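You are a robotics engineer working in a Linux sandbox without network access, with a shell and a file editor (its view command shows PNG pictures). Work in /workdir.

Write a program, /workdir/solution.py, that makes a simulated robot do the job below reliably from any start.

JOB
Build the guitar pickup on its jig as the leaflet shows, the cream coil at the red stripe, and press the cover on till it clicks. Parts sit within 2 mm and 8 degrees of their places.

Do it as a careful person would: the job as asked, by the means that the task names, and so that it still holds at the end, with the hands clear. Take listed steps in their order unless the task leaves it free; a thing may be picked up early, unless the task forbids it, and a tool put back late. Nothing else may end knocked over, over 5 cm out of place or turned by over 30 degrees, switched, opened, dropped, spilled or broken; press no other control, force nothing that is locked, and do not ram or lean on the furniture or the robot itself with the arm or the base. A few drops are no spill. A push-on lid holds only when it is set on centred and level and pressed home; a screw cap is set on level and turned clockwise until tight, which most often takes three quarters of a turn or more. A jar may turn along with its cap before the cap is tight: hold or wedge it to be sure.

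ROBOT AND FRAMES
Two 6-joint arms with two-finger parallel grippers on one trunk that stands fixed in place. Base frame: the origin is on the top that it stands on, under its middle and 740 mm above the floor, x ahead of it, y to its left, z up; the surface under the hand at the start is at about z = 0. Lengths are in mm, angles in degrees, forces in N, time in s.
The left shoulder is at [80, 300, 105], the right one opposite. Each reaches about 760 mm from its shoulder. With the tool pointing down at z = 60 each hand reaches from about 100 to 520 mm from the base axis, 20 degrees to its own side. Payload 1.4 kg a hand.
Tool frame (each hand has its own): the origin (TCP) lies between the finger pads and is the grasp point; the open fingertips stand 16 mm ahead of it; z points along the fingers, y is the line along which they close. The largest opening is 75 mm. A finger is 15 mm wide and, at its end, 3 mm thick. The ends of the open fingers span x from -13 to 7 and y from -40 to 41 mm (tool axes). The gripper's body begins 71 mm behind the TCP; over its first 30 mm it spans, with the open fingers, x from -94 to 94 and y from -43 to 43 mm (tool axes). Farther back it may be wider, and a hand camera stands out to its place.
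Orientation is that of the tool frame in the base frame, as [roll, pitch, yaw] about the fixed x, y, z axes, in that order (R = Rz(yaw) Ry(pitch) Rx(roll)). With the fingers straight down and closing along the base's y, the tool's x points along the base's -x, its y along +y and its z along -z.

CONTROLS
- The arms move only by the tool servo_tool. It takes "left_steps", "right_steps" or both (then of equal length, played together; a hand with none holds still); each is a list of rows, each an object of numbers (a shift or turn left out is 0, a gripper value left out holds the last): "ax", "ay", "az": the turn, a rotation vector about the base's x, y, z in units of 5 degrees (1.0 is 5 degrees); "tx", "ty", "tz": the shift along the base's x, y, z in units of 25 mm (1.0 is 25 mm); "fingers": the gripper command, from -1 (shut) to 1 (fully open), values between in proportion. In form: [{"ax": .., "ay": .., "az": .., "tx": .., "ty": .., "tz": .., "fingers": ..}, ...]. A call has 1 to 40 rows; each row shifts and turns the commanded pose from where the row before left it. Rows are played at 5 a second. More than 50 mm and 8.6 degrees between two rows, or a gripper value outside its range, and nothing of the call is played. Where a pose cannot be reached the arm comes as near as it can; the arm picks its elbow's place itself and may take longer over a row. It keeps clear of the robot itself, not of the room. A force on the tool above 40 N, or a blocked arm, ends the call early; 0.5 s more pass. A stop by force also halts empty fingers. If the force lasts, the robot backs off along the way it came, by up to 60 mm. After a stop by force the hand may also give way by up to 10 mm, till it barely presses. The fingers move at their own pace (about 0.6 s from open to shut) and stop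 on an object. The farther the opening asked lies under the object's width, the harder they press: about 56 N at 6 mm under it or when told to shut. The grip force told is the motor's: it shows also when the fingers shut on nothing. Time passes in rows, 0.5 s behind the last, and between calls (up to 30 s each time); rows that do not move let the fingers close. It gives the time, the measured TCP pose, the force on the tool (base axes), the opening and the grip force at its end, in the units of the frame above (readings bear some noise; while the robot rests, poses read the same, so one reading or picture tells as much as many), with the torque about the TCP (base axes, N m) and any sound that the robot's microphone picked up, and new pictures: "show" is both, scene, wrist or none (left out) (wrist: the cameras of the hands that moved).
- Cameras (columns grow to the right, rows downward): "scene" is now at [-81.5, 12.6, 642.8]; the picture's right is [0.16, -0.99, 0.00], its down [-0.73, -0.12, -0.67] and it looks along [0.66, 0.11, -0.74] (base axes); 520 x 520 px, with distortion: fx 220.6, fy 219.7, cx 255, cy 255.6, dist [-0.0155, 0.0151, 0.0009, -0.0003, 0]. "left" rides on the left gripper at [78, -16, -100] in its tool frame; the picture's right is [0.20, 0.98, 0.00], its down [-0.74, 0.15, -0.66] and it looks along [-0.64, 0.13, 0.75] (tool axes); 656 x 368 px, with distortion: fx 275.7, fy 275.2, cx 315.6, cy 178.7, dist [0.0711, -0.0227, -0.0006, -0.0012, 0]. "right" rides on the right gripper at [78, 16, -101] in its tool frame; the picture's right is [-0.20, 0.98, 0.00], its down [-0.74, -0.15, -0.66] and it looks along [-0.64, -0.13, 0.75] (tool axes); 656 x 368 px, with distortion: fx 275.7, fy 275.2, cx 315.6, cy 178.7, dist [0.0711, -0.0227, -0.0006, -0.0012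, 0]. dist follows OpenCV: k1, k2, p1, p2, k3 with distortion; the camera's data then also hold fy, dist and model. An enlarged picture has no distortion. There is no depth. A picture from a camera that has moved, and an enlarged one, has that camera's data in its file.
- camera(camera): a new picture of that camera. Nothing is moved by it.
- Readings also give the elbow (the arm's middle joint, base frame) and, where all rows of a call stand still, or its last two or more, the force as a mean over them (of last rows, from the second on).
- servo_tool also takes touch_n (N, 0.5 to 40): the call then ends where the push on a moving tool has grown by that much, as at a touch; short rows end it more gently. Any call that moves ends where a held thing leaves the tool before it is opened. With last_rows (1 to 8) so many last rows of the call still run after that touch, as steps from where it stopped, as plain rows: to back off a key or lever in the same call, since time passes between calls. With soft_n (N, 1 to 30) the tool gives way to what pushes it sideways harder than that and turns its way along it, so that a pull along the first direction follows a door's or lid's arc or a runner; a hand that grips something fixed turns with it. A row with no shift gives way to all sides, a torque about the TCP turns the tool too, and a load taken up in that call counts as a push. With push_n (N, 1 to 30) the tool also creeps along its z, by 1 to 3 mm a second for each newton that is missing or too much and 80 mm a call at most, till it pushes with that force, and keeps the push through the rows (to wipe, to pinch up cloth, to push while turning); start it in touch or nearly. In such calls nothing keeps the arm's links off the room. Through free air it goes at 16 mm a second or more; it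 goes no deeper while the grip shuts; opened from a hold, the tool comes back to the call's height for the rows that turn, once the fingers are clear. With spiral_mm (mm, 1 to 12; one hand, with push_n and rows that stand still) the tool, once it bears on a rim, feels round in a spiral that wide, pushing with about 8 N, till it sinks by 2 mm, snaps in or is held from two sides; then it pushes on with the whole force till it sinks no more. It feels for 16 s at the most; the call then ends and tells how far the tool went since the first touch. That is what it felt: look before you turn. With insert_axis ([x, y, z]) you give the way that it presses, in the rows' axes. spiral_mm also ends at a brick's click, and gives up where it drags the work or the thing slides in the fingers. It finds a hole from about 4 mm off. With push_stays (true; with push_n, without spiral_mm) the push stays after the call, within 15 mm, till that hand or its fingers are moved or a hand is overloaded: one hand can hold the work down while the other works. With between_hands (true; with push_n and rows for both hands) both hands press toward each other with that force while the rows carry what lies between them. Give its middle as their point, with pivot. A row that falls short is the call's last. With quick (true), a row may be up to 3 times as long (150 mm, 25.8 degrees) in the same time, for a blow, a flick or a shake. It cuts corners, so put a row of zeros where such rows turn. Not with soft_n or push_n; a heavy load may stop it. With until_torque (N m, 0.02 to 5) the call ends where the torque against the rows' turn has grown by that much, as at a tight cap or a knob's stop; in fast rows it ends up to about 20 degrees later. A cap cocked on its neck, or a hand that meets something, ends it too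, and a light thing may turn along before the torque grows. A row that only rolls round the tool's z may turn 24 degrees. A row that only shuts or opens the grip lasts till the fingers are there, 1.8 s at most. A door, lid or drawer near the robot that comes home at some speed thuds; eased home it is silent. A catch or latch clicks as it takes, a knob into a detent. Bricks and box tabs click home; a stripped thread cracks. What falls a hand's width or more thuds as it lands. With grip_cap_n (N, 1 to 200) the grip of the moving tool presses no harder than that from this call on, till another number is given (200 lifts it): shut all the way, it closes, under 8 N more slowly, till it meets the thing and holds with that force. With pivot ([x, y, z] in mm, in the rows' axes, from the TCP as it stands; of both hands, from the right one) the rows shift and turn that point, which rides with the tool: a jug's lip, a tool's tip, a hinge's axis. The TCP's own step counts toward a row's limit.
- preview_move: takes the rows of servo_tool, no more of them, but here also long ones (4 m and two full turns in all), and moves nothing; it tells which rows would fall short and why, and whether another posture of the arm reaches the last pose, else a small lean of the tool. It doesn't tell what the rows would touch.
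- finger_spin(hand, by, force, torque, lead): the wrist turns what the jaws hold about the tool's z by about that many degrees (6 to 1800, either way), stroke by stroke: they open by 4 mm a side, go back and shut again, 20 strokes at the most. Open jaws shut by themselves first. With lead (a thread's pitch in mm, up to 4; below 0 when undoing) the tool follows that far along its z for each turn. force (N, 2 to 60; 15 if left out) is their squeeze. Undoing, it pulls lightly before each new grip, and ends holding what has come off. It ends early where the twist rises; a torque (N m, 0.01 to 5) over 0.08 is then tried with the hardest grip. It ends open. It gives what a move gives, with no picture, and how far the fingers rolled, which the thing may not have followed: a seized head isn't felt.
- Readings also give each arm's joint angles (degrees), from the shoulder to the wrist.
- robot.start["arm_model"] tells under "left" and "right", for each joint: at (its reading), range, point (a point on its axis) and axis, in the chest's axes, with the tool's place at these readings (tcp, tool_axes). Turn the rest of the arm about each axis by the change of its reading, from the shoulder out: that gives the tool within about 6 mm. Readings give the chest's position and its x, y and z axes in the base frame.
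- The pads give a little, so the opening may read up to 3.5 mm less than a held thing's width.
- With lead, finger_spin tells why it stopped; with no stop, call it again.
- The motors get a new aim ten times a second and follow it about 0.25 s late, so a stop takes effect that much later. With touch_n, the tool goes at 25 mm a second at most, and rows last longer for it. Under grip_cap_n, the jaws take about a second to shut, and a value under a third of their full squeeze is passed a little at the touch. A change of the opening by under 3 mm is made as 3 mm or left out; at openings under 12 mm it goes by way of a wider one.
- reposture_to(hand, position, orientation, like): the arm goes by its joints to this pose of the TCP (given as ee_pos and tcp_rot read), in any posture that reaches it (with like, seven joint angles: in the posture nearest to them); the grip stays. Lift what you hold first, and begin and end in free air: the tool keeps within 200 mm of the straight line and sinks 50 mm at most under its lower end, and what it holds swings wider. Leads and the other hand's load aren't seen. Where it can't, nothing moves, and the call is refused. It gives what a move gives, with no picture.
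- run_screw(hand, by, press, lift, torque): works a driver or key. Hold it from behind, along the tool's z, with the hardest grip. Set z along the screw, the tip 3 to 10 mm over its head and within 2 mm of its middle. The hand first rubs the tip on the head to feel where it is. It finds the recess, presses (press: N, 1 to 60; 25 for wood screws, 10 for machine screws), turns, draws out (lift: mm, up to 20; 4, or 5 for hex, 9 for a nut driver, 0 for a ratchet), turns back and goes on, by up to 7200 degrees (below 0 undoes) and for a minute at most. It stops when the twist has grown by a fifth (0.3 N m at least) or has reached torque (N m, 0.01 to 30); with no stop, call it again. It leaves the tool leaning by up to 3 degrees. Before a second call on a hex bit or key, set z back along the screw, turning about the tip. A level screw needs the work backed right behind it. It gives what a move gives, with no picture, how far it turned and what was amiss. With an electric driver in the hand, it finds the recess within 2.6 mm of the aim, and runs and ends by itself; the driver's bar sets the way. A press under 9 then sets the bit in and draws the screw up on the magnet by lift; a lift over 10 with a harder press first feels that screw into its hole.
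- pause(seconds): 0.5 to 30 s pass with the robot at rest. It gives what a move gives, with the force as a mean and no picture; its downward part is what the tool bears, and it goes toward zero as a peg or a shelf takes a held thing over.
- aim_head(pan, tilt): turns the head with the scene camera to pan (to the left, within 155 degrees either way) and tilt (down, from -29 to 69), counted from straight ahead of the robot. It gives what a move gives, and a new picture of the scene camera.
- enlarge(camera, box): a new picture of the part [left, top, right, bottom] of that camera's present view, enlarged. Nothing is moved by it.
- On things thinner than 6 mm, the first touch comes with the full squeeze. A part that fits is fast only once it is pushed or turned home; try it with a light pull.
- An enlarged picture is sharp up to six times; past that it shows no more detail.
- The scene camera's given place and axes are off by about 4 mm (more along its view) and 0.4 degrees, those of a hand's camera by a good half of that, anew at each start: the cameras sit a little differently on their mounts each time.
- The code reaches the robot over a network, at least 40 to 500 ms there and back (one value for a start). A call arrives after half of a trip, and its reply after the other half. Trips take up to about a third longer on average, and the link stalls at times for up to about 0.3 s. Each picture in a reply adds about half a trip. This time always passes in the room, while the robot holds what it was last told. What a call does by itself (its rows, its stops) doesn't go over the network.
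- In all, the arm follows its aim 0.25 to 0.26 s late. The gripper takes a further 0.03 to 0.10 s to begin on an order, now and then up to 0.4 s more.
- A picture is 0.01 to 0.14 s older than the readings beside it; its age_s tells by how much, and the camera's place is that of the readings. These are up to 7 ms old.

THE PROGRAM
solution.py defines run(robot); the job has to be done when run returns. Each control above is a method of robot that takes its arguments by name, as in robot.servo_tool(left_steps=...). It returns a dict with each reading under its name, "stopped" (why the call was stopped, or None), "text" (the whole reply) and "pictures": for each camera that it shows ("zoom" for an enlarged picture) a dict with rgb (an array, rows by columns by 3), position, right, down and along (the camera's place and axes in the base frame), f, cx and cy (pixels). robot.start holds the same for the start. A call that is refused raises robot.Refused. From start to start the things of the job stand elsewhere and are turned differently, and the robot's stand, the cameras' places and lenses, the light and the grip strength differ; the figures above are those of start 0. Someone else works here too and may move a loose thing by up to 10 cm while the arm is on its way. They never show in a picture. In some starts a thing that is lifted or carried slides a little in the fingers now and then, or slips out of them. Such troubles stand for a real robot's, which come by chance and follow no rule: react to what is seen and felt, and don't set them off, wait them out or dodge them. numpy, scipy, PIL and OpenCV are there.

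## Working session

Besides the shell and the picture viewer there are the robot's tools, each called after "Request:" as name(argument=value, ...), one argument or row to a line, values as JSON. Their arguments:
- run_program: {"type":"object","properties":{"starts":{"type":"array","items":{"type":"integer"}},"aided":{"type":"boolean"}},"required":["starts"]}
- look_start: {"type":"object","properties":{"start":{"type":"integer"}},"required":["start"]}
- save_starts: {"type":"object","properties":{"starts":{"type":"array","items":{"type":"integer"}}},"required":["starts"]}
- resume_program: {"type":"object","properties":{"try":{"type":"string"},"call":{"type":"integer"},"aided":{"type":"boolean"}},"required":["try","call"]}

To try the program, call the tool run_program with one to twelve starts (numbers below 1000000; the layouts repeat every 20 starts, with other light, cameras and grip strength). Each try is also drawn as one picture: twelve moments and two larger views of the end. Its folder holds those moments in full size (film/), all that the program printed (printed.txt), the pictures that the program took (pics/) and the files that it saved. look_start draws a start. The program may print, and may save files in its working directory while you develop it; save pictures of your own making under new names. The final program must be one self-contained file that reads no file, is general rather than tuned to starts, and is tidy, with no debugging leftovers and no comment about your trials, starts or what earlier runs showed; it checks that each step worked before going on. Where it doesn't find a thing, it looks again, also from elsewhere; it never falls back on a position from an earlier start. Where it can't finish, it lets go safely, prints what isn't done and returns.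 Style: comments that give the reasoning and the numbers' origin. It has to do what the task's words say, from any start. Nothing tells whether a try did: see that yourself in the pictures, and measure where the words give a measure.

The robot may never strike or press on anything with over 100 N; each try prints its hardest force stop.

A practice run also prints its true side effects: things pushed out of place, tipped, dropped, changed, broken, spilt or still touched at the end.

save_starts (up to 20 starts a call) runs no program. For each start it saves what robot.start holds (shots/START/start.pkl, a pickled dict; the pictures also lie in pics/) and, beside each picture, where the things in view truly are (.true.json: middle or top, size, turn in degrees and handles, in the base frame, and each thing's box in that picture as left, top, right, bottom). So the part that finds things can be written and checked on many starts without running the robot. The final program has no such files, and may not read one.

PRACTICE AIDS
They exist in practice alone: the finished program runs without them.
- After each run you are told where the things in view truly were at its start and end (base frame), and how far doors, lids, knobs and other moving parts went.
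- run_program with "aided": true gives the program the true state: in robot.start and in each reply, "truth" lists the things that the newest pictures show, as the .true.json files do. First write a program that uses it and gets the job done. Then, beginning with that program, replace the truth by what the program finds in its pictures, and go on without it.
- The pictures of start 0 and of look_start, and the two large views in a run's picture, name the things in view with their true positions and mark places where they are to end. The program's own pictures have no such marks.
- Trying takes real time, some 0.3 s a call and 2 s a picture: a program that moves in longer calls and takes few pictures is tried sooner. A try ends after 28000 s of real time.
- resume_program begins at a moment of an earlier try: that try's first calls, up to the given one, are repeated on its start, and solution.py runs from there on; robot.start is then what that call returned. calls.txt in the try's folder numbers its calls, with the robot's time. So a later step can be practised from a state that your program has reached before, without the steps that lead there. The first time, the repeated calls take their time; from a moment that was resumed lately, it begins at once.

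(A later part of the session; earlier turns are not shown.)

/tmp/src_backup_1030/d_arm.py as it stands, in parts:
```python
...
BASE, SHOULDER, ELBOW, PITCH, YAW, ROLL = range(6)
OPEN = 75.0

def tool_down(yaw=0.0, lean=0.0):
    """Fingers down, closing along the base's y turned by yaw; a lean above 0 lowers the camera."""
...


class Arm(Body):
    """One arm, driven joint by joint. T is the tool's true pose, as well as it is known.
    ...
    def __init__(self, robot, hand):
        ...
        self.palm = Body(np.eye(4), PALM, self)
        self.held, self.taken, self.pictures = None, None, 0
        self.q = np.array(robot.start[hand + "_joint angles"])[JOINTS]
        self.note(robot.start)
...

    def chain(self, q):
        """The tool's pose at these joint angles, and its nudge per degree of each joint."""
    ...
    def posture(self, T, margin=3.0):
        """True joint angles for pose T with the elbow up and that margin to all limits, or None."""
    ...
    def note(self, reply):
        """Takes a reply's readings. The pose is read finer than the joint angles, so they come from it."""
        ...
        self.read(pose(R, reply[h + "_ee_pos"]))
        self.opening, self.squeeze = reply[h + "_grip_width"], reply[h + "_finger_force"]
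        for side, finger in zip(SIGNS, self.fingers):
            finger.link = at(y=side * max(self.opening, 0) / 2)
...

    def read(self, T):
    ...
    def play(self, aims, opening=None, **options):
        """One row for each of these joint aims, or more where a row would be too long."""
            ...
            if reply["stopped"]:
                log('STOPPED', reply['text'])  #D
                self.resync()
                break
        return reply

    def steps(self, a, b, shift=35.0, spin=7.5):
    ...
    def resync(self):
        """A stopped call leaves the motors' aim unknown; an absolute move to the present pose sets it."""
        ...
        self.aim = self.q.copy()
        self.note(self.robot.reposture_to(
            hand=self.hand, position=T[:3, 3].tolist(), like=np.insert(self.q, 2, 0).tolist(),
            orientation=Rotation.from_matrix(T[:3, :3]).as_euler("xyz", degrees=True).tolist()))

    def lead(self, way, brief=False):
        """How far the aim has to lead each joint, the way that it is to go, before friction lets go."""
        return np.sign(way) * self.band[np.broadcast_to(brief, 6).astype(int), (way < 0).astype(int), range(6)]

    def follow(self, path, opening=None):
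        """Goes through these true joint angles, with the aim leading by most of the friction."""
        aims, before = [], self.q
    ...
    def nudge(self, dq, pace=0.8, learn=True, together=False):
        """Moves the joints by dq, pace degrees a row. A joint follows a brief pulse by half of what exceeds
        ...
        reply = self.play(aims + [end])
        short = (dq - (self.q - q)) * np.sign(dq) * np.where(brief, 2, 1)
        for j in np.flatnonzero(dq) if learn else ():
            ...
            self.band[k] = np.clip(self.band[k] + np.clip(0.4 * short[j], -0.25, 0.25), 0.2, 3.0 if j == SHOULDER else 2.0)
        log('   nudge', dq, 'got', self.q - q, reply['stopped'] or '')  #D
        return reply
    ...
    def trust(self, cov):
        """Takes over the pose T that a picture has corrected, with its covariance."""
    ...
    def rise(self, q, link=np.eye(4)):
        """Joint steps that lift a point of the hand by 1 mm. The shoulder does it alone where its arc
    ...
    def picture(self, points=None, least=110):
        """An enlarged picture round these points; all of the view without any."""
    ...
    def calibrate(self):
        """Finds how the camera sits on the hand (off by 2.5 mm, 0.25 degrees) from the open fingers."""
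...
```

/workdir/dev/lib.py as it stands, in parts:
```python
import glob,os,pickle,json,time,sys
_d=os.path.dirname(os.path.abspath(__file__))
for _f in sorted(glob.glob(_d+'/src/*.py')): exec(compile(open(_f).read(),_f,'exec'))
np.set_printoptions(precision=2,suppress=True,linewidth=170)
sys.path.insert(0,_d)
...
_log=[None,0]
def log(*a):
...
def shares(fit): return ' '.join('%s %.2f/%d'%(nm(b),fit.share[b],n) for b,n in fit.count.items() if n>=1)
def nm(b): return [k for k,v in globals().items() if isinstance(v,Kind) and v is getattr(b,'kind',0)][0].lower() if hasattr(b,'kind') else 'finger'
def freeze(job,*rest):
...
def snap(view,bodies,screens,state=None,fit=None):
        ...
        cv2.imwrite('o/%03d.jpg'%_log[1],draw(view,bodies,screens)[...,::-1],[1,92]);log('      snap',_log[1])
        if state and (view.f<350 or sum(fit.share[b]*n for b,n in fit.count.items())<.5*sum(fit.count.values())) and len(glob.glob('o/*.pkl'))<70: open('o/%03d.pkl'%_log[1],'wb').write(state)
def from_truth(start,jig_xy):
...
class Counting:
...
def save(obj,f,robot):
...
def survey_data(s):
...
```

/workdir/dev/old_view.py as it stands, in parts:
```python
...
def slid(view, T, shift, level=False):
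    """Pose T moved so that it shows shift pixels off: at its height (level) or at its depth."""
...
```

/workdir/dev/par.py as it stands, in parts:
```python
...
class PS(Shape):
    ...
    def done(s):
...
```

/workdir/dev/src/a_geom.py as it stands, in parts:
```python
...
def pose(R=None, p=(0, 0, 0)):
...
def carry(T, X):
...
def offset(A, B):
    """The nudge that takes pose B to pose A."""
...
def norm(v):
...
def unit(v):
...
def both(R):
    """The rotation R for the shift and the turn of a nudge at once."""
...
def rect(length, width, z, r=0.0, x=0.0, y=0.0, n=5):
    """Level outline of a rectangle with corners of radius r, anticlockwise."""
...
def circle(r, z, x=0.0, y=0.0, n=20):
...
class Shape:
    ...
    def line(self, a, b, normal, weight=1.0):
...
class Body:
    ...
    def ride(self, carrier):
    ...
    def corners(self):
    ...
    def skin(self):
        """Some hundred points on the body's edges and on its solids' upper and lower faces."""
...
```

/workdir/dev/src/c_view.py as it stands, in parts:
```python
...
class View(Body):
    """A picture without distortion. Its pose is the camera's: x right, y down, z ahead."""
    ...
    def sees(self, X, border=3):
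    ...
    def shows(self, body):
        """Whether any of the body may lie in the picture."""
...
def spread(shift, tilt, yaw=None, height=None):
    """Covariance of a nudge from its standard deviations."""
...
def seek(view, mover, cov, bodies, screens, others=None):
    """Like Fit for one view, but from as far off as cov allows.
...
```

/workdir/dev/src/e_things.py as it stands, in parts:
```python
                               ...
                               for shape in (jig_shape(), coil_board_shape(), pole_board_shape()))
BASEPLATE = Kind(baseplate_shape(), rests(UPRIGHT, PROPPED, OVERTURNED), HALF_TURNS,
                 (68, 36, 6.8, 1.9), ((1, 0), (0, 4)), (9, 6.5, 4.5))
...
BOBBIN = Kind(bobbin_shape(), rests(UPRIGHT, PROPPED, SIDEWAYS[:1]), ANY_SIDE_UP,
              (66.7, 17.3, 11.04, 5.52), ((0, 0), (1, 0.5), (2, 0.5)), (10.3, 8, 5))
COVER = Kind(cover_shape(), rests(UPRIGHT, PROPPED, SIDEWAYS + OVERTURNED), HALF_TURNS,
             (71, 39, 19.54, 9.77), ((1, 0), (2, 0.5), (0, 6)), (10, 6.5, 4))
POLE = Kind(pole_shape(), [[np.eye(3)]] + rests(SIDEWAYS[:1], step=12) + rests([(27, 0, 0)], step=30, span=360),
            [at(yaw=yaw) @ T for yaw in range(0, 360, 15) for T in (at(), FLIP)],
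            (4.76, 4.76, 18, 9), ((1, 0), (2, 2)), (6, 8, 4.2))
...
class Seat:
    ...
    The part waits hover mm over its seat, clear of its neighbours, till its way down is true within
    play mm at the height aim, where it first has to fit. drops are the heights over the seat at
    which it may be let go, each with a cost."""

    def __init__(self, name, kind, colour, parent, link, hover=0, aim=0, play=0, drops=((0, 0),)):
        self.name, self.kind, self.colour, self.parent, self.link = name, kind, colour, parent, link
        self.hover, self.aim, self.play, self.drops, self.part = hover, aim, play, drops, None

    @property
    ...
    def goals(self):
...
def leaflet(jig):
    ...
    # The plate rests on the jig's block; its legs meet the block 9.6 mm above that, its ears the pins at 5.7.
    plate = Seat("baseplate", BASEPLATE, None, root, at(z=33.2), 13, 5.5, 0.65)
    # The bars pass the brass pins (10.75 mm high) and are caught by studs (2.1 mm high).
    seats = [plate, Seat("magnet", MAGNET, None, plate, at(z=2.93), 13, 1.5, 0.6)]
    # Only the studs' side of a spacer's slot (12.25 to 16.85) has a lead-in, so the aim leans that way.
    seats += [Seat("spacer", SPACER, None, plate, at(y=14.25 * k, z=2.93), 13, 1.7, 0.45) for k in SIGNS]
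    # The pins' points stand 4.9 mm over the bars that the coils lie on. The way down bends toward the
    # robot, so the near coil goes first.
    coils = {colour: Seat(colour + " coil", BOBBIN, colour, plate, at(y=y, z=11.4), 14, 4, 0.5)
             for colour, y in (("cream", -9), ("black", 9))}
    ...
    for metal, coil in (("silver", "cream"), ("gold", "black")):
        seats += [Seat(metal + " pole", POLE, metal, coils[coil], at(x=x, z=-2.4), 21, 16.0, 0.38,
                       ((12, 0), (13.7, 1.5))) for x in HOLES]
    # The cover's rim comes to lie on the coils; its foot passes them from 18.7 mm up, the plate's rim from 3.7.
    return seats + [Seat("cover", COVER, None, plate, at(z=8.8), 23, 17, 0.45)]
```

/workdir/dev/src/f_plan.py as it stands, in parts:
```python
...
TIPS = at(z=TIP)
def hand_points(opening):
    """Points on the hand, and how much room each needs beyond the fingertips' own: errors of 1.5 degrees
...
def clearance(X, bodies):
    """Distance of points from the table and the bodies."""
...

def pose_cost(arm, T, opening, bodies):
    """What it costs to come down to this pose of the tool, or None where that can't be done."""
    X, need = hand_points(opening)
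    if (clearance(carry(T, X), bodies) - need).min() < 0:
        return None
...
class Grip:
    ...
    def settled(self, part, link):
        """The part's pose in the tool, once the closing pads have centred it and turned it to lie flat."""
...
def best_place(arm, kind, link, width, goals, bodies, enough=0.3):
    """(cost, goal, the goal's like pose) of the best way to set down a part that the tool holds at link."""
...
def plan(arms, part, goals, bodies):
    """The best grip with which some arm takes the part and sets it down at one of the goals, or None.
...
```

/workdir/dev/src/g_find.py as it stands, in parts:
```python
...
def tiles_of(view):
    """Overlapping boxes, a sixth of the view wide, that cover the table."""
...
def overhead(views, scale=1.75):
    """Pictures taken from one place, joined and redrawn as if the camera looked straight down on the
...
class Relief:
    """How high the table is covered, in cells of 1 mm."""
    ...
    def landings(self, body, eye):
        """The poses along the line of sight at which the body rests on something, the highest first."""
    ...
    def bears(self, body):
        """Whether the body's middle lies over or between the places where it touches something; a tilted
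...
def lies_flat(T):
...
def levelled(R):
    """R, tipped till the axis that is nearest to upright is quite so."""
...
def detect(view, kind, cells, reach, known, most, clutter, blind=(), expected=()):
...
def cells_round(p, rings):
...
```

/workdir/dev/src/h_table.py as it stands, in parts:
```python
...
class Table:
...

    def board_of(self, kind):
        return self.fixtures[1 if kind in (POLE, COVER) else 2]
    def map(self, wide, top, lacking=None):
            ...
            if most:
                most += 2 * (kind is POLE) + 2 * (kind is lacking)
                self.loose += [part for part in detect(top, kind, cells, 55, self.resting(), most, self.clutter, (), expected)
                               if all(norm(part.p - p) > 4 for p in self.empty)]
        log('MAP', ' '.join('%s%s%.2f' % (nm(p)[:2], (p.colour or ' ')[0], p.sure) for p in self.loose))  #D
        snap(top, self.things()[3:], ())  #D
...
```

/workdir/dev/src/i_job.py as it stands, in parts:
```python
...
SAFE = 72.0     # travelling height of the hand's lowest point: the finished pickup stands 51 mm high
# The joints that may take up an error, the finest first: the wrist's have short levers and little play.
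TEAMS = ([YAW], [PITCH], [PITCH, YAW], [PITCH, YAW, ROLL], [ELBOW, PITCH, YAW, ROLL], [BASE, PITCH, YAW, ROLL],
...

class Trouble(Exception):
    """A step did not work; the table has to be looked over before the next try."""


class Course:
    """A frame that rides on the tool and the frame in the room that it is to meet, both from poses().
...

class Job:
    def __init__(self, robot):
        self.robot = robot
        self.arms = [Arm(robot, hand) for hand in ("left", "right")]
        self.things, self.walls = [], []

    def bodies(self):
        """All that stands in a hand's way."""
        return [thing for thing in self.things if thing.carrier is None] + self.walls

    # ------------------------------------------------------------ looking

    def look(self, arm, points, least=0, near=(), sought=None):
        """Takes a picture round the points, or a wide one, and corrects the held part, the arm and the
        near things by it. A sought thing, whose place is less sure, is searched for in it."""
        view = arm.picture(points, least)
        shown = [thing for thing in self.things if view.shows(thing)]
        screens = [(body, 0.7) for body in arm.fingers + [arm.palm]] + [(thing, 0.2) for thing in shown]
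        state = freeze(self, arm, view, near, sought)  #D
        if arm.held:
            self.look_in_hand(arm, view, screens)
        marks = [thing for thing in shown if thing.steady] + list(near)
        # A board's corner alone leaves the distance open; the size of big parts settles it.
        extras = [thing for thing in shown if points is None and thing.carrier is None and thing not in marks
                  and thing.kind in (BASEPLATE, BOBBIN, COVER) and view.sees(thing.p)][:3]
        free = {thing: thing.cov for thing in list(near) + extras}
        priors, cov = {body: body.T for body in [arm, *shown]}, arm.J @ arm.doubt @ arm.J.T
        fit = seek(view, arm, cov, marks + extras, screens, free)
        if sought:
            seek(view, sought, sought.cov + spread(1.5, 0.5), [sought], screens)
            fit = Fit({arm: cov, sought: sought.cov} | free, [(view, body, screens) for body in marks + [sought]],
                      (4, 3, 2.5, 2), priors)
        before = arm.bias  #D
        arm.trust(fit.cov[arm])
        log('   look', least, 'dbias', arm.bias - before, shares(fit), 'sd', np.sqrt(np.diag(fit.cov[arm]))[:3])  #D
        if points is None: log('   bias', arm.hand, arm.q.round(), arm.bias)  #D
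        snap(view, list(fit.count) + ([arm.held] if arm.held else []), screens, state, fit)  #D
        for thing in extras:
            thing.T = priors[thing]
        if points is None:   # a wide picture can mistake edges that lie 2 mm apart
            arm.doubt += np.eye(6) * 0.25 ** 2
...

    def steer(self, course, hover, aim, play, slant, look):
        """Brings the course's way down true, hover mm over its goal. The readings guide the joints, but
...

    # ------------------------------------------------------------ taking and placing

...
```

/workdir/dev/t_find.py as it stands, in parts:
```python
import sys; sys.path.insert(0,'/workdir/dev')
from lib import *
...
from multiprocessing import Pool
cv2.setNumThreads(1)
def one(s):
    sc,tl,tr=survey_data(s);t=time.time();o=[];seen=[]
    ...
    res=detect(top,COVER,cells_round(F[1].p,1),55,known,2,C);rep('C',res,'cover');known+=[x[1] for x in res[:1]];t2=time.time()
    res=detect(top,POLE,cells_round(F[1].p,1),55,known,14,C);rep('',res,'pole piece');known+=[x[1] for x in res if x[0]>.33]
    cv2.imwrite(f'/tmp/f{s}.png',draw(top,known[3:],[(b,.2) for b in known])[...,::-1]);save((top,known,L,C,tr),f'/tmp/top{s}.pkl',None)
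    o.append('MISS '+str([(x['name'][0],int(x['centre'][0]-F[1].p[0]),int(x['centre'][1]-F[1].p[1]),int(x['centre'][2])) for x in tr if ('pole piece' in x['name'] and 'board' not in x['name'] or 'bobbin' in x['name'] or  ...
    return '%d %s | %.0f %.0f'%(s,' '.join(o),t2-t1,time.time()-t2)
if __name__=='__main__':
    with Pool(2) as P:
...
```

```bash
cd /workdir; python3 - <<'E'
p='dev/src/d_arm.py';s=open(p).read()
s=s.replace('''def tool_down(''','''class Trouble(Exception):
    """A step did not work; the table has to be looked over before the next try."""


def tool_down(''',1)
s=s.replace('''        self.held, self.taken, self.pictures = None, None, 0
''','''        self.held, self.taken, self.width, self.pictures, self.heard = None, None, 0.0, 0, []
''')
s=s.replace('''        self.opening, self.squeeze = reply[h + "_grip_width"], reply[h + "_finger_force"]
''','''        self.opening = reply[h + "_grip_width"]
        self.heard += [line for line in reply["text"].splitlines() if line.startswith("heard")]
        if 'heard' in reply['text']: log('HEARD', self.heard[-1:])  #D
''')
s=s.replace('''                log('STOPPED', reply['text'])  #D
                self.resync()
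                break
        return reply
''','''                log('STOPPED', reply['stopped'], self.opening, reply[self.hand + '_force'])  #D
                self.resync()
                raise Trouble(reply["stopped"])
        if self.held and not self.holds():
            raise Trouble("the part has slipped out")
        return reply

    def holds(self):
        return self.opening > self.width / 2
''')
s=s.replace('''        self.note(self.robot.reposture_to(
            hand=self.hand, position=T[:3, 3].tolist(), like=np.insert(self.q, 2, 0).tolist(),
            orientation=Rotation.from_matrix(T[:3, :3]).as_euler("xyz", degrees=True).tolist()))
''','''        try:
            self.note(self.robot.reposture_to(
                hand=self.hand, position=T[:3, 3].tolist(), like=np.insert(self.q, 2, 0).tolist(),
                orientation=Rotation.from_matrix(T[:3, :3]).as_euler("xyz", degrees=True).tolist()))
        except self.robot.Refused as why:
            log('RESYNC REFUSED', why)  #D
            self.adrift = True
        else:
            self.adrift = False
''')
s=s.replace("self.pictures, self.heard = None, None, 0.0, 0, []\n","self.pictures, self.heard = None, None, 0.0, 0, []\n        self.adrift = False\n")
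s=s.replace("self.q - q, reply['stopped'] or '')","self.q - q)")
open(p,'w').write(s)

p='dev/src/e_things.py';s=open(p).read()
s=s.replace('''    play mm at the height aim, where it first has to fit. drops are the heights over the seat at
    which it may be let go, each with a cost."""

    def __init__(self, name, kind, colour, parent, link, hover=0, aim=0, play=0, drops=((0, 0),)):
        self.name, self.kind, self.colour, self.parent, self.link = name, kind, colour, parent, link
        self.hover, self.aim, self.play, self.drops, self.part = hover, aim, play, drops, None
''','''    play mm at the height aim, where it first has to fit. Below the height caught it is sure to have
    entered. drops are the heights over the seat at which it may be let go, each with a cost."""

    def __init__(self, name, kind, colour, parent, link, hover=0, aim=0, play=0, caught=0, drops=((0, 0),)):
        self.name, self.kind, self.colour, self.parent, self.link = name, kind, colour, parent, link
        self.hover, self.aim, self.play, self.caught, self.drops = hover, aim, play, caught, drops
        self.part, self.tries = None, 0
''')
s=s.replace("13, 5.5, 0.65)","13, 5.5, 0.65, 3.5)").replace("13, 1.5, 0.6)]","13, 1.5, 0.6, 1.4)]").replace("13, 1.7, 0.45)","13, 1.7, 0.45, 1.4)").replace("14, 4, 0.5)","14, 4, 0.5, 3.0)").replace("21, 16.0, 0.38,","21, 16.0, 0.38, 15.9,").replace("23, 17, 0.45)","23, 17, 0.45, 5.0)")
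open(p,'w').write(s)

p='dev/src/i_job.py';s=open(p).read()
a=s.index('class Trouble');b=s.index('class Course')
s=s[:a]+'''class Impasse(Exception):
    """There is no way to go on."""


'''+s[b:]
a=s.index('class Job:')
steer=s[s.index('    def steer('):s.index('    # ------------------------------------------------------------ taking')]
s=s[:a]+'''class Job:
    def __init__(self, robot):
        self.robot, self.table = robot, Table()
        self.arms = [Arm(robot, hand) for hand in ("left", "right")]
        self.view, self.stale = None, True

    # ------------------------------------------------------------ looking

    def survey(self, lacking=None):
        """Maps the table with the scene camera, from another head pose if the first doesn't show it."""
        for arm in self.arms:
            self.park(arm)
        for pan, tilt in ((0, 60), (12, 52), (-12, 66)):
            wide = View(self.robot.aim_head(pan=pan, tilt=tilt)["pictures"]["scene"])
            top = overhead([View(self.robot.enlarge(camera="scene", box=box)["pictures"]["zoom"])
                            for box in tiles_of(wide)])
            dump('survey', self, wide, top)  #D
            if self.table.map(wide, top, lacking):
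                self.stale = False
                return
        raise Impasse("the jig and the two boards are not in sight")

    def look(self, arm, points=None, least=0, near=(), sought=None):
        """Takes a picture round the points, or a wide one, and corrects the held part, the arm and the
        near things by it. A sought thing, whose place is less sure, is searched for in it."""
        view = self.view = arm.picture(points, least)
        shown = [thing for thing in self.table.things() if view.shows(thing)]
        screens = [(body, 0.7) for body in arm.fingers + [arm.palm]] + [(thing, 0.2) for thing in shown]
        state = freeze(self, arm, view, near, sought)  #D
        if arm.held:
            self.look_in_hand(arm, view, screens)
        marks = [thing for thing in shown if thing.steady] + list(near)
        # A board's corner alone leaves the distance open; the size of big parts settles it.
        extras = [thing for thing in shown if points is None and thing.carrier is None and thing not in marks
                  and thing.kind in (BASEPLATE, BOBBIN, COVER) and view.sees(thing.p)][:3]
        free = {thing: thing.cov for thing in list(near) + extras}
        priors, cov = {body: body.T for body in [arm, *shown, *near]}, arm.J @ arm.doubt @ arm.J.T
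        for wider in (1, 6, None):
            if wider is None:
                snap(view, marks, screens, state, fit)  #D
                raise Trouble("the jig or a board is not where it was")
            fit = seek(view, arm, wider * cov, marks + extras, screens, free)
            # A true fit confirms 0.6 to 0.9 of the fixtures' edges.
            if sum(fit.count[thing] * (fit.share[thing] - 0.42) for thing in marks if thing.steady) > -4:
                break
            log('   POOR', shares(fit))  #D
            for body, T in priors.items():
                body.T = T
        if sought:
            prior = sought.T
            seek(view, sought, sought.cov + spread(1.5, 0.5), [sought], screens)
            fit = Fit({arm: cov, sought: sought.cov} | free, [(view, body, screens) for body in marks + [sought]],
                      (4, 3, 2.5, 2), priors | {sought: prior})
        before = arm.bias  #D
        arm.trust(fit.cov[arm])
        log('   look', least, 'dbias', arm.bias - before, shares(fit), 'sd', np.sqrt(np.diag(fit.cov[arm]))[:3])  #D
        if points is None: log('   bias', arm.hand, arm.q.round(), arm.bias)  #D
        snap(view, list(fit.count) + ([arm.held] if arm.held else []), screens, state, fit)  #D
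        for thing in extras:
            thing.T = priors[thing]
        if points is None:   # a wide picture can mistake edges that lie 2 mm apart
            arm.doubt += np.eye(6) * 0.25 ** 2
        return fit

    def look_in_hand(self, arm, view, screens):
        """Fits the held part close to where it was taken; where that fits worse than before, it has slid."""
        part, R = arm.held, both(arm.T[:3, :3])
        tight, loose = (R @ np.diag(np.square(sd)) @ R.T
                        for sd in ([0.2, 0.15, 0.25, 1.0, 1.5, 1.0], [2.0, 0.3, 3.0, 2.0, 9.0, 2.0]))
        fit = Fit({part: tight}, [(view, part, screens)], priors={part: arm.T @ arm.taken})
        share, link = fit.share[part], part.link
        log('   held', offset(part.link, arm.taken), round(share, 2), int(fit.count[part]))  #D
        if share < 0.8 * part.share:
            fit = seek(view, part, loose, [part], screens)
            log('   slid?', offset(part.link, arm.taken), round(fit.share[part], 2), int(fit.count[part]))  #D
            if fit.share[part] > share + (0.2 if part.kind is POLE else 0.08):
                log('   SLID')  #D
                arm.taken, part.share = part.link, fit.share[part]
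            else:
                part.link = link

    def inspect(self, arm, part):
        """Finds the part anew with the camera of the hand that hovers over it, or strikes it off the map."""
        self.look(arm)
        before, around = part.T, part.p + circle(part.shape.radius + 14, 0)
        if part.kind is POLE:
            self.look(arm, around, 260)
        elif self.look(arm, around, 280, sought=part).share[part] > 0.55:
            part.checked, part.sure = True, 1.0
            log('  found', offset(part.T, before))  #D
            return True
        part.T = before
        dump('inspect', self, arm, part)  #D
        seen = self.table.revise(self.view, part.kind, part.p, 25, arm.fingers + [arm.palm])
        log('  revised', part in seen, offset(part.T, before), [(p.colour, round(p.sure, 2), round(getattr(p, 'value', 0), 2)) for p in seen])  #D
        snap(self.view, seen, ())  #D
        if part not in seen:
            self.table.loose.remove(part)
            self.table.empty.append(part.p)
        return part in seen

    def sweep(self, seat):
        """Searches with the hands' cameras, square by square, round the part's board and round the jig."""
        self.table.empty = []
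        for cell in cells_round(self.table.board_of(seat.kind).p, 1) + cells_round(seat.T[:3, 3], 1):
            arm = self.hover(cell)
            if arm:
                self.look(arm)
                self.look(arm, cell + circle(70, 0), 300)
                dump('sweep', self, arm, cell)  #D
                self.table.revise(self.view, seat.kind, cell, 55, arm.fingers + [arm.palm])
                if self.table.candidates(seat, LIKELY):
                    return

    # ------------------------------------------------------------ moving

    def outline(self, arm, opening=None):
        """Points on the hand and on what it holds, in tool axes."""
        X = hand_points(max(arm.opening, opening or 0))[0]
        return np.r_[X, carry(arm.held.link, arm.held.shape.corners)] if arm.held else X

    def lifted(self, arm, q, X):
        """These joint angles, with the hand raised till its lowest point is at the travelling height."""
        for _ in range(12):
            lack = SAFE - carry(arm.chain(q)[0], X)[:, 2].min()
            if lack < 1:
                break
            q = q + min(lack, 15) * arm.rise(q)
        return q

    def travel(self, arm, goal, opening=None, then=()):
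        """Goes up and over, to the travelling height above these true joint angles. Where the leaflet is in
        the way, the arm folds for the swing."""
        for other in self.arms:
            if other is not arm and not then:
                self.park(other)
        X = self.outline(arm, opening)
        a, b = self.lifted(arm, arm.q + arm.bias, X), self.lifted(arm, goal, X)

        def room(q):
            return clearance(carry(arm.chain(q)[0], X), self.table.walls).min()

        for fold in (0, 0.3, 0.6, 1):
            c, d = (q + fold * (PARKED - q) * [0, 1, 1, 1, 0, 0] for q in (a, b))
            over = [self.lifted(arm, q, X) for q in np.linspace(c, d, 9)]
            if min(room(q) for q in over) > min(11, room(a) - 1, room(b) - 1):
                break
        if fold: log('FOLDED', fold)  #D
        arm.follow([a] + over[::2] + [b, *then], opening)

    def park(self, arm):
        """Folds the arm and swings it outward, out of the scene camera's and the other arm's way."""
        if np.abs(arm.q - PARKED).max() > 10:
            self.travel(arm, np.r_[arm.q[BASE], PARKED[1:]], then=[PARKED])

    def hover(self, place):
        """Brings the nearest hand that gets there over the place, open, for a look. Gives its arm, or None."""
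        X = hand_points(OPEN)[0]
        for arm in sorted(self.arms, key=lambda arm: norm(arm.points[BASE] - place)):
            out = (place - arm.points[BASE]) * [1, 1, 0]
            for lean, back in ((0, 0), (15, 20), (-20, -15), (25, 60)):
                T = pose(tool_down(np.degrees(np.arctan2(out[1], out[0])), lean),
                         place * [1, 1, 0] - back * unit(out) + (SAFE + TIP + 4) * EZ)
                q = arm.posture(T)
                if q is not None and q[ELBOW] > 14 and clearance(carry(T, X), self.table.walls).min() > 11:
                    self.travel(arm, q, OPEN)
                    return arm
        return None

'''+steer+'''    def lower(self, course, height, enough):
        """Goes down slowly toward that height, till the readings are within enough of it or something bears."""
        for _ in range(4):
            before = course.height()
            course.go(height, pace=0.4 if course.arm.held else 0.8, learn=not course.arm.held)
            if course.height() < height + enough or before - course.height() < 0.4:
                break

    # ------------------------------------------------------------ taking and placing

    def take(self, part, grip):
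        """Closes the hand, which hovers over the part, on it."""
        arm = grip.arm
        part.cov = spread(0.7, 0.5 if lies_flat(part.T) else 1.5, 1.0, 0.15 if lies_flat(part.T) else 0.5)
        course = Course(arm, lambda: (TIPS, part.T @ grip.link @ TIPS), 25)

        def look(least=280):
            return self.look(arm, np.r_[part.corners(), carry(part.T @ grip.link, [TIP * EZ])], least, [part])

        def watch():
            fit = look()
            if fit.count[part] > 15 and fit.share[part] < 0.25:
                raise Trouble("the part is no longer there")

        depth = part.corners()[:, 2].max() - course.poses()[1][2, 3]
        if not self.steer(course, depth + 7, 0, 0.9, 2.5, watch):
            raise Trouble("the hand does not come over the part")
        self.lower(course, -0.2, 0.8)
        look()
        if course.correction(0, 2.8, 6)[0] > 1 or course.height() > 1.6:
            raise Trouble("a finger has met something")
        arm.grip(0)
        log('  closed', arm.opening, grip.width)  #D
        # The pads give, so that the opening reads 1 to 2 mm under the width.
        if not max(1.5, grip.width - 3.5) < arm.opening < grip.width + 1.5:
            arm.grip(grip.opening)
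            raise Trouble("the fingers have not closed on the part")
        part.T = arm.T @ grip.settled(part, inv(arm.T) @ part.T)
        part.cov = spread(0.4, 1.0, 1.0, 0.2)
        part.share, part.origin = look(200).share[part], part.T
        part.ride(arm)
        arm.held, arm.taken, arm.width = part, part.link, arm.opening
        log('  link', offset(part.link, inv(grip.link)), round(part.share, 2))  #D

    def bring(self, arm, goals):
        """Carries the held part over the best of the goals, and gives that."""
        part = arm.held
        best = best_place(arm, part.kind, inv(part.link), arm.width + 1.5, goals, self.table.bodies())
        if best is None:
            raise Trouble("there is no way to set the part down")
        _, goal, alike = best
        arm.taken = part.link = part.link @ inv(alike)
        self.travel(arm, arm.posture(goal @ inv(part.link)))
        return goal

    def release(self, arm):
        """Opens the fingers 2.5 mm to each side of the part and draws them up clear of it."""
        part, arm.held = arm.held, None
        part.ride(None)
        arm.grip(min(OPEN, arm.width + 6.5))
        if arm.adrift:
            arm.resync()
        arm.nudge(22 * arm.rise(arm.q + arm.bias, TIPS), pace=1.2, together=True)

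    def set_aside(self, arm):
        part = arm.held
        goal = self.bring(arm, self.table.spare_places(part) + [(part.origin, 12)])
        log('ASIDE', goal[:3, 3], goal[2, :3])  #D
        self.look(arm)
        course = Course(arm, lambda: (part.link, goal), 0 if part.kind is POLE else 15)
        self.steer(course, 12, 0, 2.0, 3.0, lambda: self.look(arm))
        self.lower(course, -0.5, 0.8)
        self.release(arm)
        part.T, part.cov, part.checked = pose(levelled(goal[:3, :3]), part.p), spread(4, 1.5, 5, 2), False
        part.T = (Relief(self.table.resting([part])).landings(part, part.p + EZ) + [part.T])[0]

    def place(self, arm, seat):
        """Sets the held part into its seat and checks that it sits."""
        part = arm.held
        drop = self.bring(arm, seat.goals())[2, 3] - seat.T[2, 3]
        foot = at(z=part.shape.corners[:, 2].min())
        course = Course(arm, lambda: (part.link @ foot, seat.T @ foot), 0 if part.kind is POLE else part.kind.half[0])
        near = [s.part for s in (seat.parent, seat.parent.parent) if s and not s.part.steady]
        self.look(arm, None, 0, near)

        def look(sought=None):
            return self.look(arm, np.r_[part.corners(), carry(seat.parent.part.T, rect(84, 36, 0))], 200, near, sought)

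        for _ in range(3):
            if not self.steer(course, seat.hover, seat.aim, seat.play, 2.0 if part.kind is POLE else 1.3, look):
                raise Trouble("the part does not come over its place")
            self.lower(course, drop or -1.5, 1.0 if drop else 2.3)
            arm.doubt += np.eye(6) * 0.15 ** 2
            look()
            course.correction(drop, 1, 1)  #D
            if course.height() < seat.caught:
                break
            log('NOT IN')  #D
            course.go(seat.hover + 1)
        else:
            raise Trouble("the part does not go in")
        clicked = part.kind is COVER and self.press(arm)
        self.release(arm)
        part.T, part.cov = seat.T, spread(0.5, 0.5, 1.0, 0.4)
        fit = look(part)
        log('  PLACED', offset(part.T, seat.T), round(fit.share[part], 2), int(fit.count[part]), clicked)  #D
        dump('placed', self, arm, part, seat)  #D
        if not seat.holds(part) or fit.share[part] < 0.3:
            raise Trouble("the part does not sit")
        self.table.loose.remove(part)
        part.cov, seat.part = spread(0.4, 0.2, 0.5, 0.1), part
        if part.kind is POLE:
            part.T = seat.T

    def press(self, arm):
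        """Presses the held cover down, ever harder, till it clicks; a push fit takes 24 N at the most."""
        arm.heard, arm.adrift = [], True
        for force in (10, 20, 30):
            arm.play([arm.aim] * 8, push_n=force, push_stays=True)
            if any("snap" in sound or "click" in sound for sound in arm.heard):
                return True
        return False

    # ------------------------------------------------------------ the whole job

    def source(self, seat):
        """The parts that may be for this seat. Where there are none, it looks ever harder."""
        for search, least in ((None, LIKELY), (self.survey, LIKELY), (lambda: self.survey(seat.kind), DOUBTFUL),
                              (lambda: self.sweep(seat), LIKELY)):
            if search and not (search == self.survey and self.fresh):
                search()
            parts = self.table.candidates(seat, least)
            if parts:
                return parts
        raise Impasse("no %s is to be found" % seat.name)

    def fill(self, seat):
        """One try to fill the seat. Where no grip serves both for taking and for placing, the part is only
        set aside in a better pose; where none takes it, its nearest neighbour is."""
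        parts, bodies = self.source(seat), self.table.bodies()
        self.fresh = False
        crowd = sorted((other for other in self.table.loose if other.sure > LIKELY and other is not parts[0]
                        and norm(other.p - parts[0].p) < other.shape.radius + parts[0].shape.radius + 25),
                       key=lambda other: other.gap(parts[0].corners()).min())
        options = [(part, True) for part in parts] + [(part, False) for part in parts + crowd]
        for part, direct in options:
            grip = plan(self.arms, part, seat.goals() if direct else self.table.spare_places(part), bodies)
            if grip or not part.checked and not direct:
                break
        else:
            raise Trouble("no grip takes the " + seat.name)
        if grip is None:
            log('NO GRIP; inspecting', part.p)  #D
            arm = self.hover(part.p)
            if arm is None:
                self.table.loose.remove(part)
                self.table.empty.append(part.p)
            else:
                self.inspect(arm, part)
            return
        arm, before, colour = grip.arm, part.T, part.colour
        log('grip', nm(part), part.p, part.T[2, :3], direct, arm.hand, 'cost %.1f' % grip.cost, grip.width, grip.opening, 'tool', (part.T @ grip.link)[:3, 1:3].T.ravel())  #D
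        self.travel(arm, arm.posture(part.T @ grip.link), grip.opening)
        if not self.inspect(arm, part) or direct and part.colour != seat.colour:
            return
        if norm(offset(part.T, before)[3:]) > 8 or pose_cost(arm, part.T @ grip.link, grip.opening, self.table.bodies(), 0.4) is None:
            log('REPLAN')  #D
            return
        self.take(part, grip)
        if direct:
            self.place(arm, seat)
        else:
            self.set_aside(arm)

    def recover(self):
        """After trouble: sets down what a hand still holds, and maps the table anew."""
        for arm in self.arms:
            if arm.held and arm.holds():
                self.set_aside(arm)
            elif arm.held:
                self.table.loose.remove(arm.held)
                arm.held, self.table.empty = None, []
        if self.stale:
            self.survey()
            self.fresh = True

    def build(self):
        for arm in self.arms:
            arm.calibrate()
        self.recover()
        while seat := next((seat for seat in self.table.seats if not seat.part), None):
            log('==', self.table.seats.index(seat), seat.name, 'try', seat.tries, 'call', self.robot.n, 't', self.robot.t, 'cpu %d' % time.process_time())  #D
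            save(self, 's%d_%d.pkl' % (self.table.seats.index(seat), seat.tries), self.robot)  #D
            seat.tries += 1
            if seat.tries > 12:
                raise Impasse("the %s does not go into its place" % seat.name)
            try:
                self.recover()
                self.fill(seat)
            except Trouble as trouble:
                log('TROUBLE', trouble, 'call', self.robot.n)  #D
                self.stale = True
'''
s=s.replace('''# The joints that may take up''','''PARKED = np.array([-75.0, 0, 100, 80, 90, 0])   # folded, and swung outward
# The joints that may take up''')
s=s.replace("self.view, self.stale = None, True","self.view, self.stale, self.fresh = None, True, False")
open(p,'w').write(s)

p='dev/src/f_plan.py';s=open(p).read()
s=s.replace('''def pose_cost(arm, T, opening, bodies):
    """What it costs to come down to this pose of the tool, or None where that can't be done."""
    X, need = hand_points(opening)
''','''def pose_cost(arm, T, opening, bodies, lenience=0.0):
    """What it costs to come down to this pose of the tool, or None where that can't be done."""
    X, need = hand_points(opening)
    need -= lenience
''')
open(p,'w').write(s)
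E
cat > dev/src/j_run.py <<'E'
def run(robot):
    robot = Counting(robot)  #D
    job = Job(robot)
    try:
        job.build()
    except Impasse as why:
        print("Stopped: %s." % why)
    for arm in job.arms:
        job.park(arm)
    missing = [seat.name for seat in job.table.seats if not seat.part]
    log('END', missing, robot.t, 'cpu %d' % time.process_time())  #D
    print("Not done: " + ", ".join(missing) if missing else "The pickup is built.")
E
cat >> dev/lib.py <<'E'
def dump(name,job,*rest):
    if not os.environ.get('NOSNAP'):
        os.makedirs('o',exist_ok=True);open('o/%03d_%s.pkl'%(_log[1],name),'wb').write(freeze(job,*rest))
def _rget(s): return {'heights':s.heights.astype(np.uint8),'z':1}
def _rset(s,d): s.heights=d['heights'].astype(np.float32)
Relief.__getstate__=lambda s:{'z':__import__('zlib').compress(s.heights.tobytes(),1),'shape':s.heights.shape}
def _rset(s,d): s.heights=d['heights'] if 'heights' in d else np.frombuffer(__import__('zlib').decompress(d['z']),np.float32).reshape(d['shape']).copy()
Relief.__setstate__=_rset
E
python3 - <<'E'
p='/workdir/dev/lib.py';s=open(p).read()
s=s.replace("def _rget(s): return {'heights':s.heights.astype(np.uint8),'z':1}\ndef _rset(s,d): s.heights=d['heights'].astype(np.float32)\n","")
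s=s.replace("import glob,os,pickle,json,time,sys\n","import glob,os,pickle,json,time,sys\nos.environ.setdefault('OMP_NUM_THREADS','1');os.environ.setdefault('OPENBLAS_NUM_THREADS','1')\n")
s=s.replace("np.set_printoptions(","cv2.setNumThreads(1)\nnp.set_printoptions(")
s=s.replace("if state and (view.f<350 or sum","if state and (sum")
open(p,'w').write(s)
E
cat > dev/t_map.py <<'E'
import sys; sys.path.insert(0,'/workdir/dev')
import os;os.environ['NOSNAP']='1'
from lib import *
import lib
from multiprocessing import Pool
def one(s):
    lib._log[0]=open('/dev/null','w')
    sc,tl,tr=survey_data(s);t=time.time();o=[];seen=[]
    top=overhead(tl);tb=Table();assert tb.map(sc,top);F=tb.fixtures
    pl=[x for x in tr if 'baseplate' in x['name']][0]['centre'];off1=carry(F[2].T,[-40,45,29])-pl;off1[2]=0
    tray=[x for x in tr if 'tray' in x['name']][0]['centre'];off2=F[1].p-np.array([tray[0]+40,tray[1]+307,0])
    for th in tb.loose:
        key={'pole':'pole piece'}.get(nm(th),nm(th));off=off2 if th.kind in(POLE,COVER) else off1
        c=[x for x in tr if key in x['name'] and 'board' not in x['name']];d=[norm(th.p[:2]-off[:2]-x['centre'][:2]) for x in c];x=c[int(np.argmin(d))]
        e=th.p-off-x['centre'];tilt=np.degrees(np.arccos(min(1,abs(th.T[2,2]))))
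        bad=norm(e)>4 or (th.colour and th.colour not in x['name']) or abs(tilt-min(x['tilt'],180-x['tilt']))>6
        if norm(e[:2])<14 and th.sure>LIKELY: seen.append(x)
        if bad: o.append('!%s%.2f/%.2f%s t%d/%d'%(nm(th)[0],th.sure,getattr(th,'value',0),str(e.round().astype(int)).replace(' ',','),tilt,x['tilt']))
        elif th.kind is BOBBIN or th.sure<.5 or .45<getattr(th,'value',0)<.9: o.append('%s%.2f/%.2f'%(nm(th)[0],th.sure,getattr(th,'value',0)))
    o.append('MISS '+str([(x['name'][0],int(x['centre'][0]-F[1].p[0]),int(x['centre'][1]-F[1].p[1]),int(x['centre'][2])) for x in tr if ('pole piece' in x['name'] and 'board' not in x['name'] or 'bobbin' in x['name'] or 'cover' in x['name']) and x not in seen]).replace(' ',''))
    save((top,tb,tr),f'/tmp/tb{s}.pkl',None)
    return '%d %s | %.0f'%(s,' '.join(o),time.time()-t)
if __name__=='__main__':
    with Pool(2) as P:
        for r in P.imap(one,[int(a) for a in sys.argv[1:]] or range(20)): print(r,flush=True)
E
python3 dev/t_map.py
```

```text
0 b0.75/1.27 b0.59/0.25 p0.40/0.20 !p0.39/0.06[39,35,13] t0/0 !p0.38/0.10[162,,22,-19] t89/0 MISS [('s',13,-22,14)] | 13
1 b0.72/0.33 b0.66/1.34 !c0.43/0.00[-5,,2,,4] t15/15 !p0.41/0.26[,3,63,-7] t89/0 !p0.41/0.33[,34,-66,,,0] t0/0 !p0.40/0.08[,20,-73,,-7] t89/0 MISS [('o',93,7,20),('s',-2,-106,9)] | 14
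2 b0.76/1.14 b0.75/0.22 p0.48/0.10 !p0.39/0.22[,99,,,2,-19] t89/0 !p0.38/0.06[10,65,,1] t0/0 MISS [] | 15
3 b0.81/1.40 b0.81/0.21 !p0.41/0.06[,,2,-13,,-7] t89/0 MISS [] | 13
4 b0.83/1.48 b0.71/0.27 !p0.66/1.15[,,0,-67,,,0] t0/0 p0.49/0.13 MISS [] | 20
5 b0.79/1.34 b0.57/0.23 !p0.44/0.20[,,8,-17,-19] t89/0 !p0.35/0.22[117,,29,-19] t89/0 MISS [('s',-84,-69,9)] | 24
6 b0.78/1.44 b0.77/0.29 !p0.42/0.04[,,0,-13,,-7] t89/0 !p0.39/0.00[18,-3,-7] t89/0 MISS [] | 17
7 b0.71/0.28 b0.62/1.39 !p0.36/0.30[,8,,9,-7] t89/0 !p0.35/0.41[10,,8,-7] t89/0 MISS [] | 16
8 b0.72/0.25 b0.53/1.33 p0.47/1.15 p0.42/0.16 !p0.39/0.08[23,51,,1] t0/0 !p0.35/0.07[,,7,-13,,-7] t89/0 MISS [('s',68,72,21)] | 16
9 b0.76/0.29 b0.76/1.37 !p0.81/1.21[20,24,,0] t0/0 !p0.43/0.07[,,1,-12,,-7] t89/0 !p0.37/0.08[-1,44,14] t0/0 MISS [] | 17
10 b0.76/1.24 b0.70/0.11 !p0.56/0.16[-8,,8,11] t0/0 p0.49/1.39 p0.42/0.15 MISS [('s',-3,-102,2)] | 15
11 b0.74/1.39 b0.74/0.24 MISS [] | 17
12 b0.79/1.24 b0.74/0.26 !p0.51/0.15[-7,,4,11] t0/0 !p0.49/0.25[,,9,-12,,-7] t89/0 p0.48/1.18 !p0.39/0.10[-3,34,14] t0/0 MISS [] | 21
13 b0.77/1.24 b0.75/0.20 p0.49/0.13 p0.49/0.12 !p0.38/0.14[,,2,-11,,-7] t89/0 MISS [] | 17
14 b0.78/1.28 b0.76/0.27 !p0.63/1.15[-4,,3,,9] t23/0 !p0.42/0.14[-7,,6,,7] t0/90 !p0.42/0.11[,10,-17,-19] t89/0 !p0.36/0.06[17,-1,-7] t89/0 !p0.36/0.23[-6,,2,,0] t0/0 MISS [('s',98,-60,2),('s',70,86,21)] | 14
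15 b0.81/0.29 b0.77/1.45 !p0.64/1.45[,10,-34,,,0] t0/0 p0.48/0.14 p0.41/0.18 MISS [('s',70,-34,21)] | 17
16 b0.82/1.33 b0.71/0.20 !c0.63/0.00[-9,12,,3] t19/4 p0.48/0.12 !p0.39/0.28[100,-18,-12] t0/0 !p0.38/0.19[123,-51,-19] t89/0 MISS [('o',77,-94,21)] | 16
17 b0.79/1.33 b0.78/0.20 !p0.45/0.11[,,2,-14,,-7] t89/0 p0.44/0.17 !p0.38/0.06[11,,4,-7] t89/0 MISS [('s',82,-60,9),('g',-99,-96,2)] | 19
18 b0.77/0.34 b0.72/1.25 !p0.47/0.13[,6,-3,-7] t89/0 !p0.35/0.09[-5,,9,-7] t89/0 MISS [] | 16
19 b0.78/1.38 b0.78/0.12 !p0.47/0.09[,,19,-140,,-19] t89/0 MISS [] | 15
```

```bash
cd /workdir; python3 - <<'E'
p='dev/src/i_job.py';s=open(p).read()
s=s.replace('''        """Finds the part anew with the camera of the hand that hovers over it, or strikes it off the map."""
        self.look(arm)
''','''        """Finds the part anew with the camera of the hand that hovers over it; tells whether it has."""
''').replace('''        if part not in seen:
            self.table.loose.remove(part)
            self.table.empty.append(part.p)
        return part in seen
''','''        return part in seen

    def confirm(self, arm, part):
        """Inspects the big parts beside this one, which the fingers have to pass, and then the part itself.
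        One that isn't there is struck off the map."""
        self.look(arm)
        for other in self.table.neighbours(part):
            if other.kind is not POLE and not other.checked and self.view.sees(other.p, 30):
                self.inspect(arm, other)
        return self.inspect(arm, part) or self.table.strike(part)
''')
s=s.replace('''        crowd = sorted((other for other in self.table.loose if other.sure > LIKELY and other is not parts[0]
                        and norm(other.p - parts[0].p) < other.shape.radius + parts[0].shape.radius + 25),
                       key=lambda other: other.gap(parts[0].corners()).min())
        options = [(part, True) for part in parts] + [(part, False) for part in parts + crowd]
''','''        options = [(part, True) for part in parts] + [(part, False) for part in parts + self.table.neighbours(parts[0])]
''').replace('''            if arm is None:
                self.table.loose.remove(part)
                self.table.empty.append(part.p)
            else:
                self.inspect(arm, part)
            return
''','''            return self.confirm(arm, part) if arm else self.table.strike(part)
''').replace("if not self.inspect(arm, part) or direct","if not self.confirm(arm, part) or direct").replace("arm, before, colour = grip.arm, part.T, part.colour","arm, before = grip.arm, part.T")
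open(p,'w').write(s)
p='dev/src/h_table.py';s=open(p).read()
s=s.replace('''    def board_of(''','''    def neighbours(self, part):
        """The loose parts within 12 mm of this one, the nearest first."""
        gaps = {other: other.gap(part.skin()).min() for other in self.loose if other is not part and other.sure > LIKELY}
        return sorted((other for other in gaps if gaps[other] < 12), key=gaps.get)

    def strike(self, part):
        self.loose.remove(part)
        self.empty.append(part.p)

    def board_of(''')
s=s.replace('''                most += 2 * (kind is POLE) + 2 * (kind is lacking)
                self.loose += [part for part in detect(top, kind, cells, 55, self.resting(), most, self.clutter, (), expected)
                               if all(norm(part.p - p) > 4 for p in self.empty)]
''','''                extra = 2 * (kind is POLE) + 2 * (kind is lacking)
                parts = detect(top, kind, cells, 55, self.resting(), most + extra, self.clutter, (), expected)
                for part in parts[:most] if kind is not POLE else ():
                    part.sure = max(part.sure, LIKELY + 0.01)   # a big part is in the way even if poorly seen
                self.loose += [part for part in parts if all(norm(part.p - p) > 4 for p in self.empty)]
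''')
open(p,'w').write(s)
p='dev/src/j_run.py';s=open(p).read()
s=s.replace("'cpu %d' % time.process_time())","'cpu %d' % time.process_time(), 'MB', __import__('resource').getrusage(0).ru_maxrss // 1024)")
open(p,'w').write(s)
E
cat > dev/dev_solution.py <<'E'
import sys; sys.path.insert(0,'/workdir/dev')
import lib
def run(robot):
    try: lib.run(robot)
    except Exception:
        import traceback; lib.log('CRASH', traceback.format_exc()); raise
E
cp dev/dev_solution.py solution.py; df -h /workdir | tail -1; du -sh runs
```

```text
/dev/vda        252G  3.0G   79G   4% /
1.1G	runs
```

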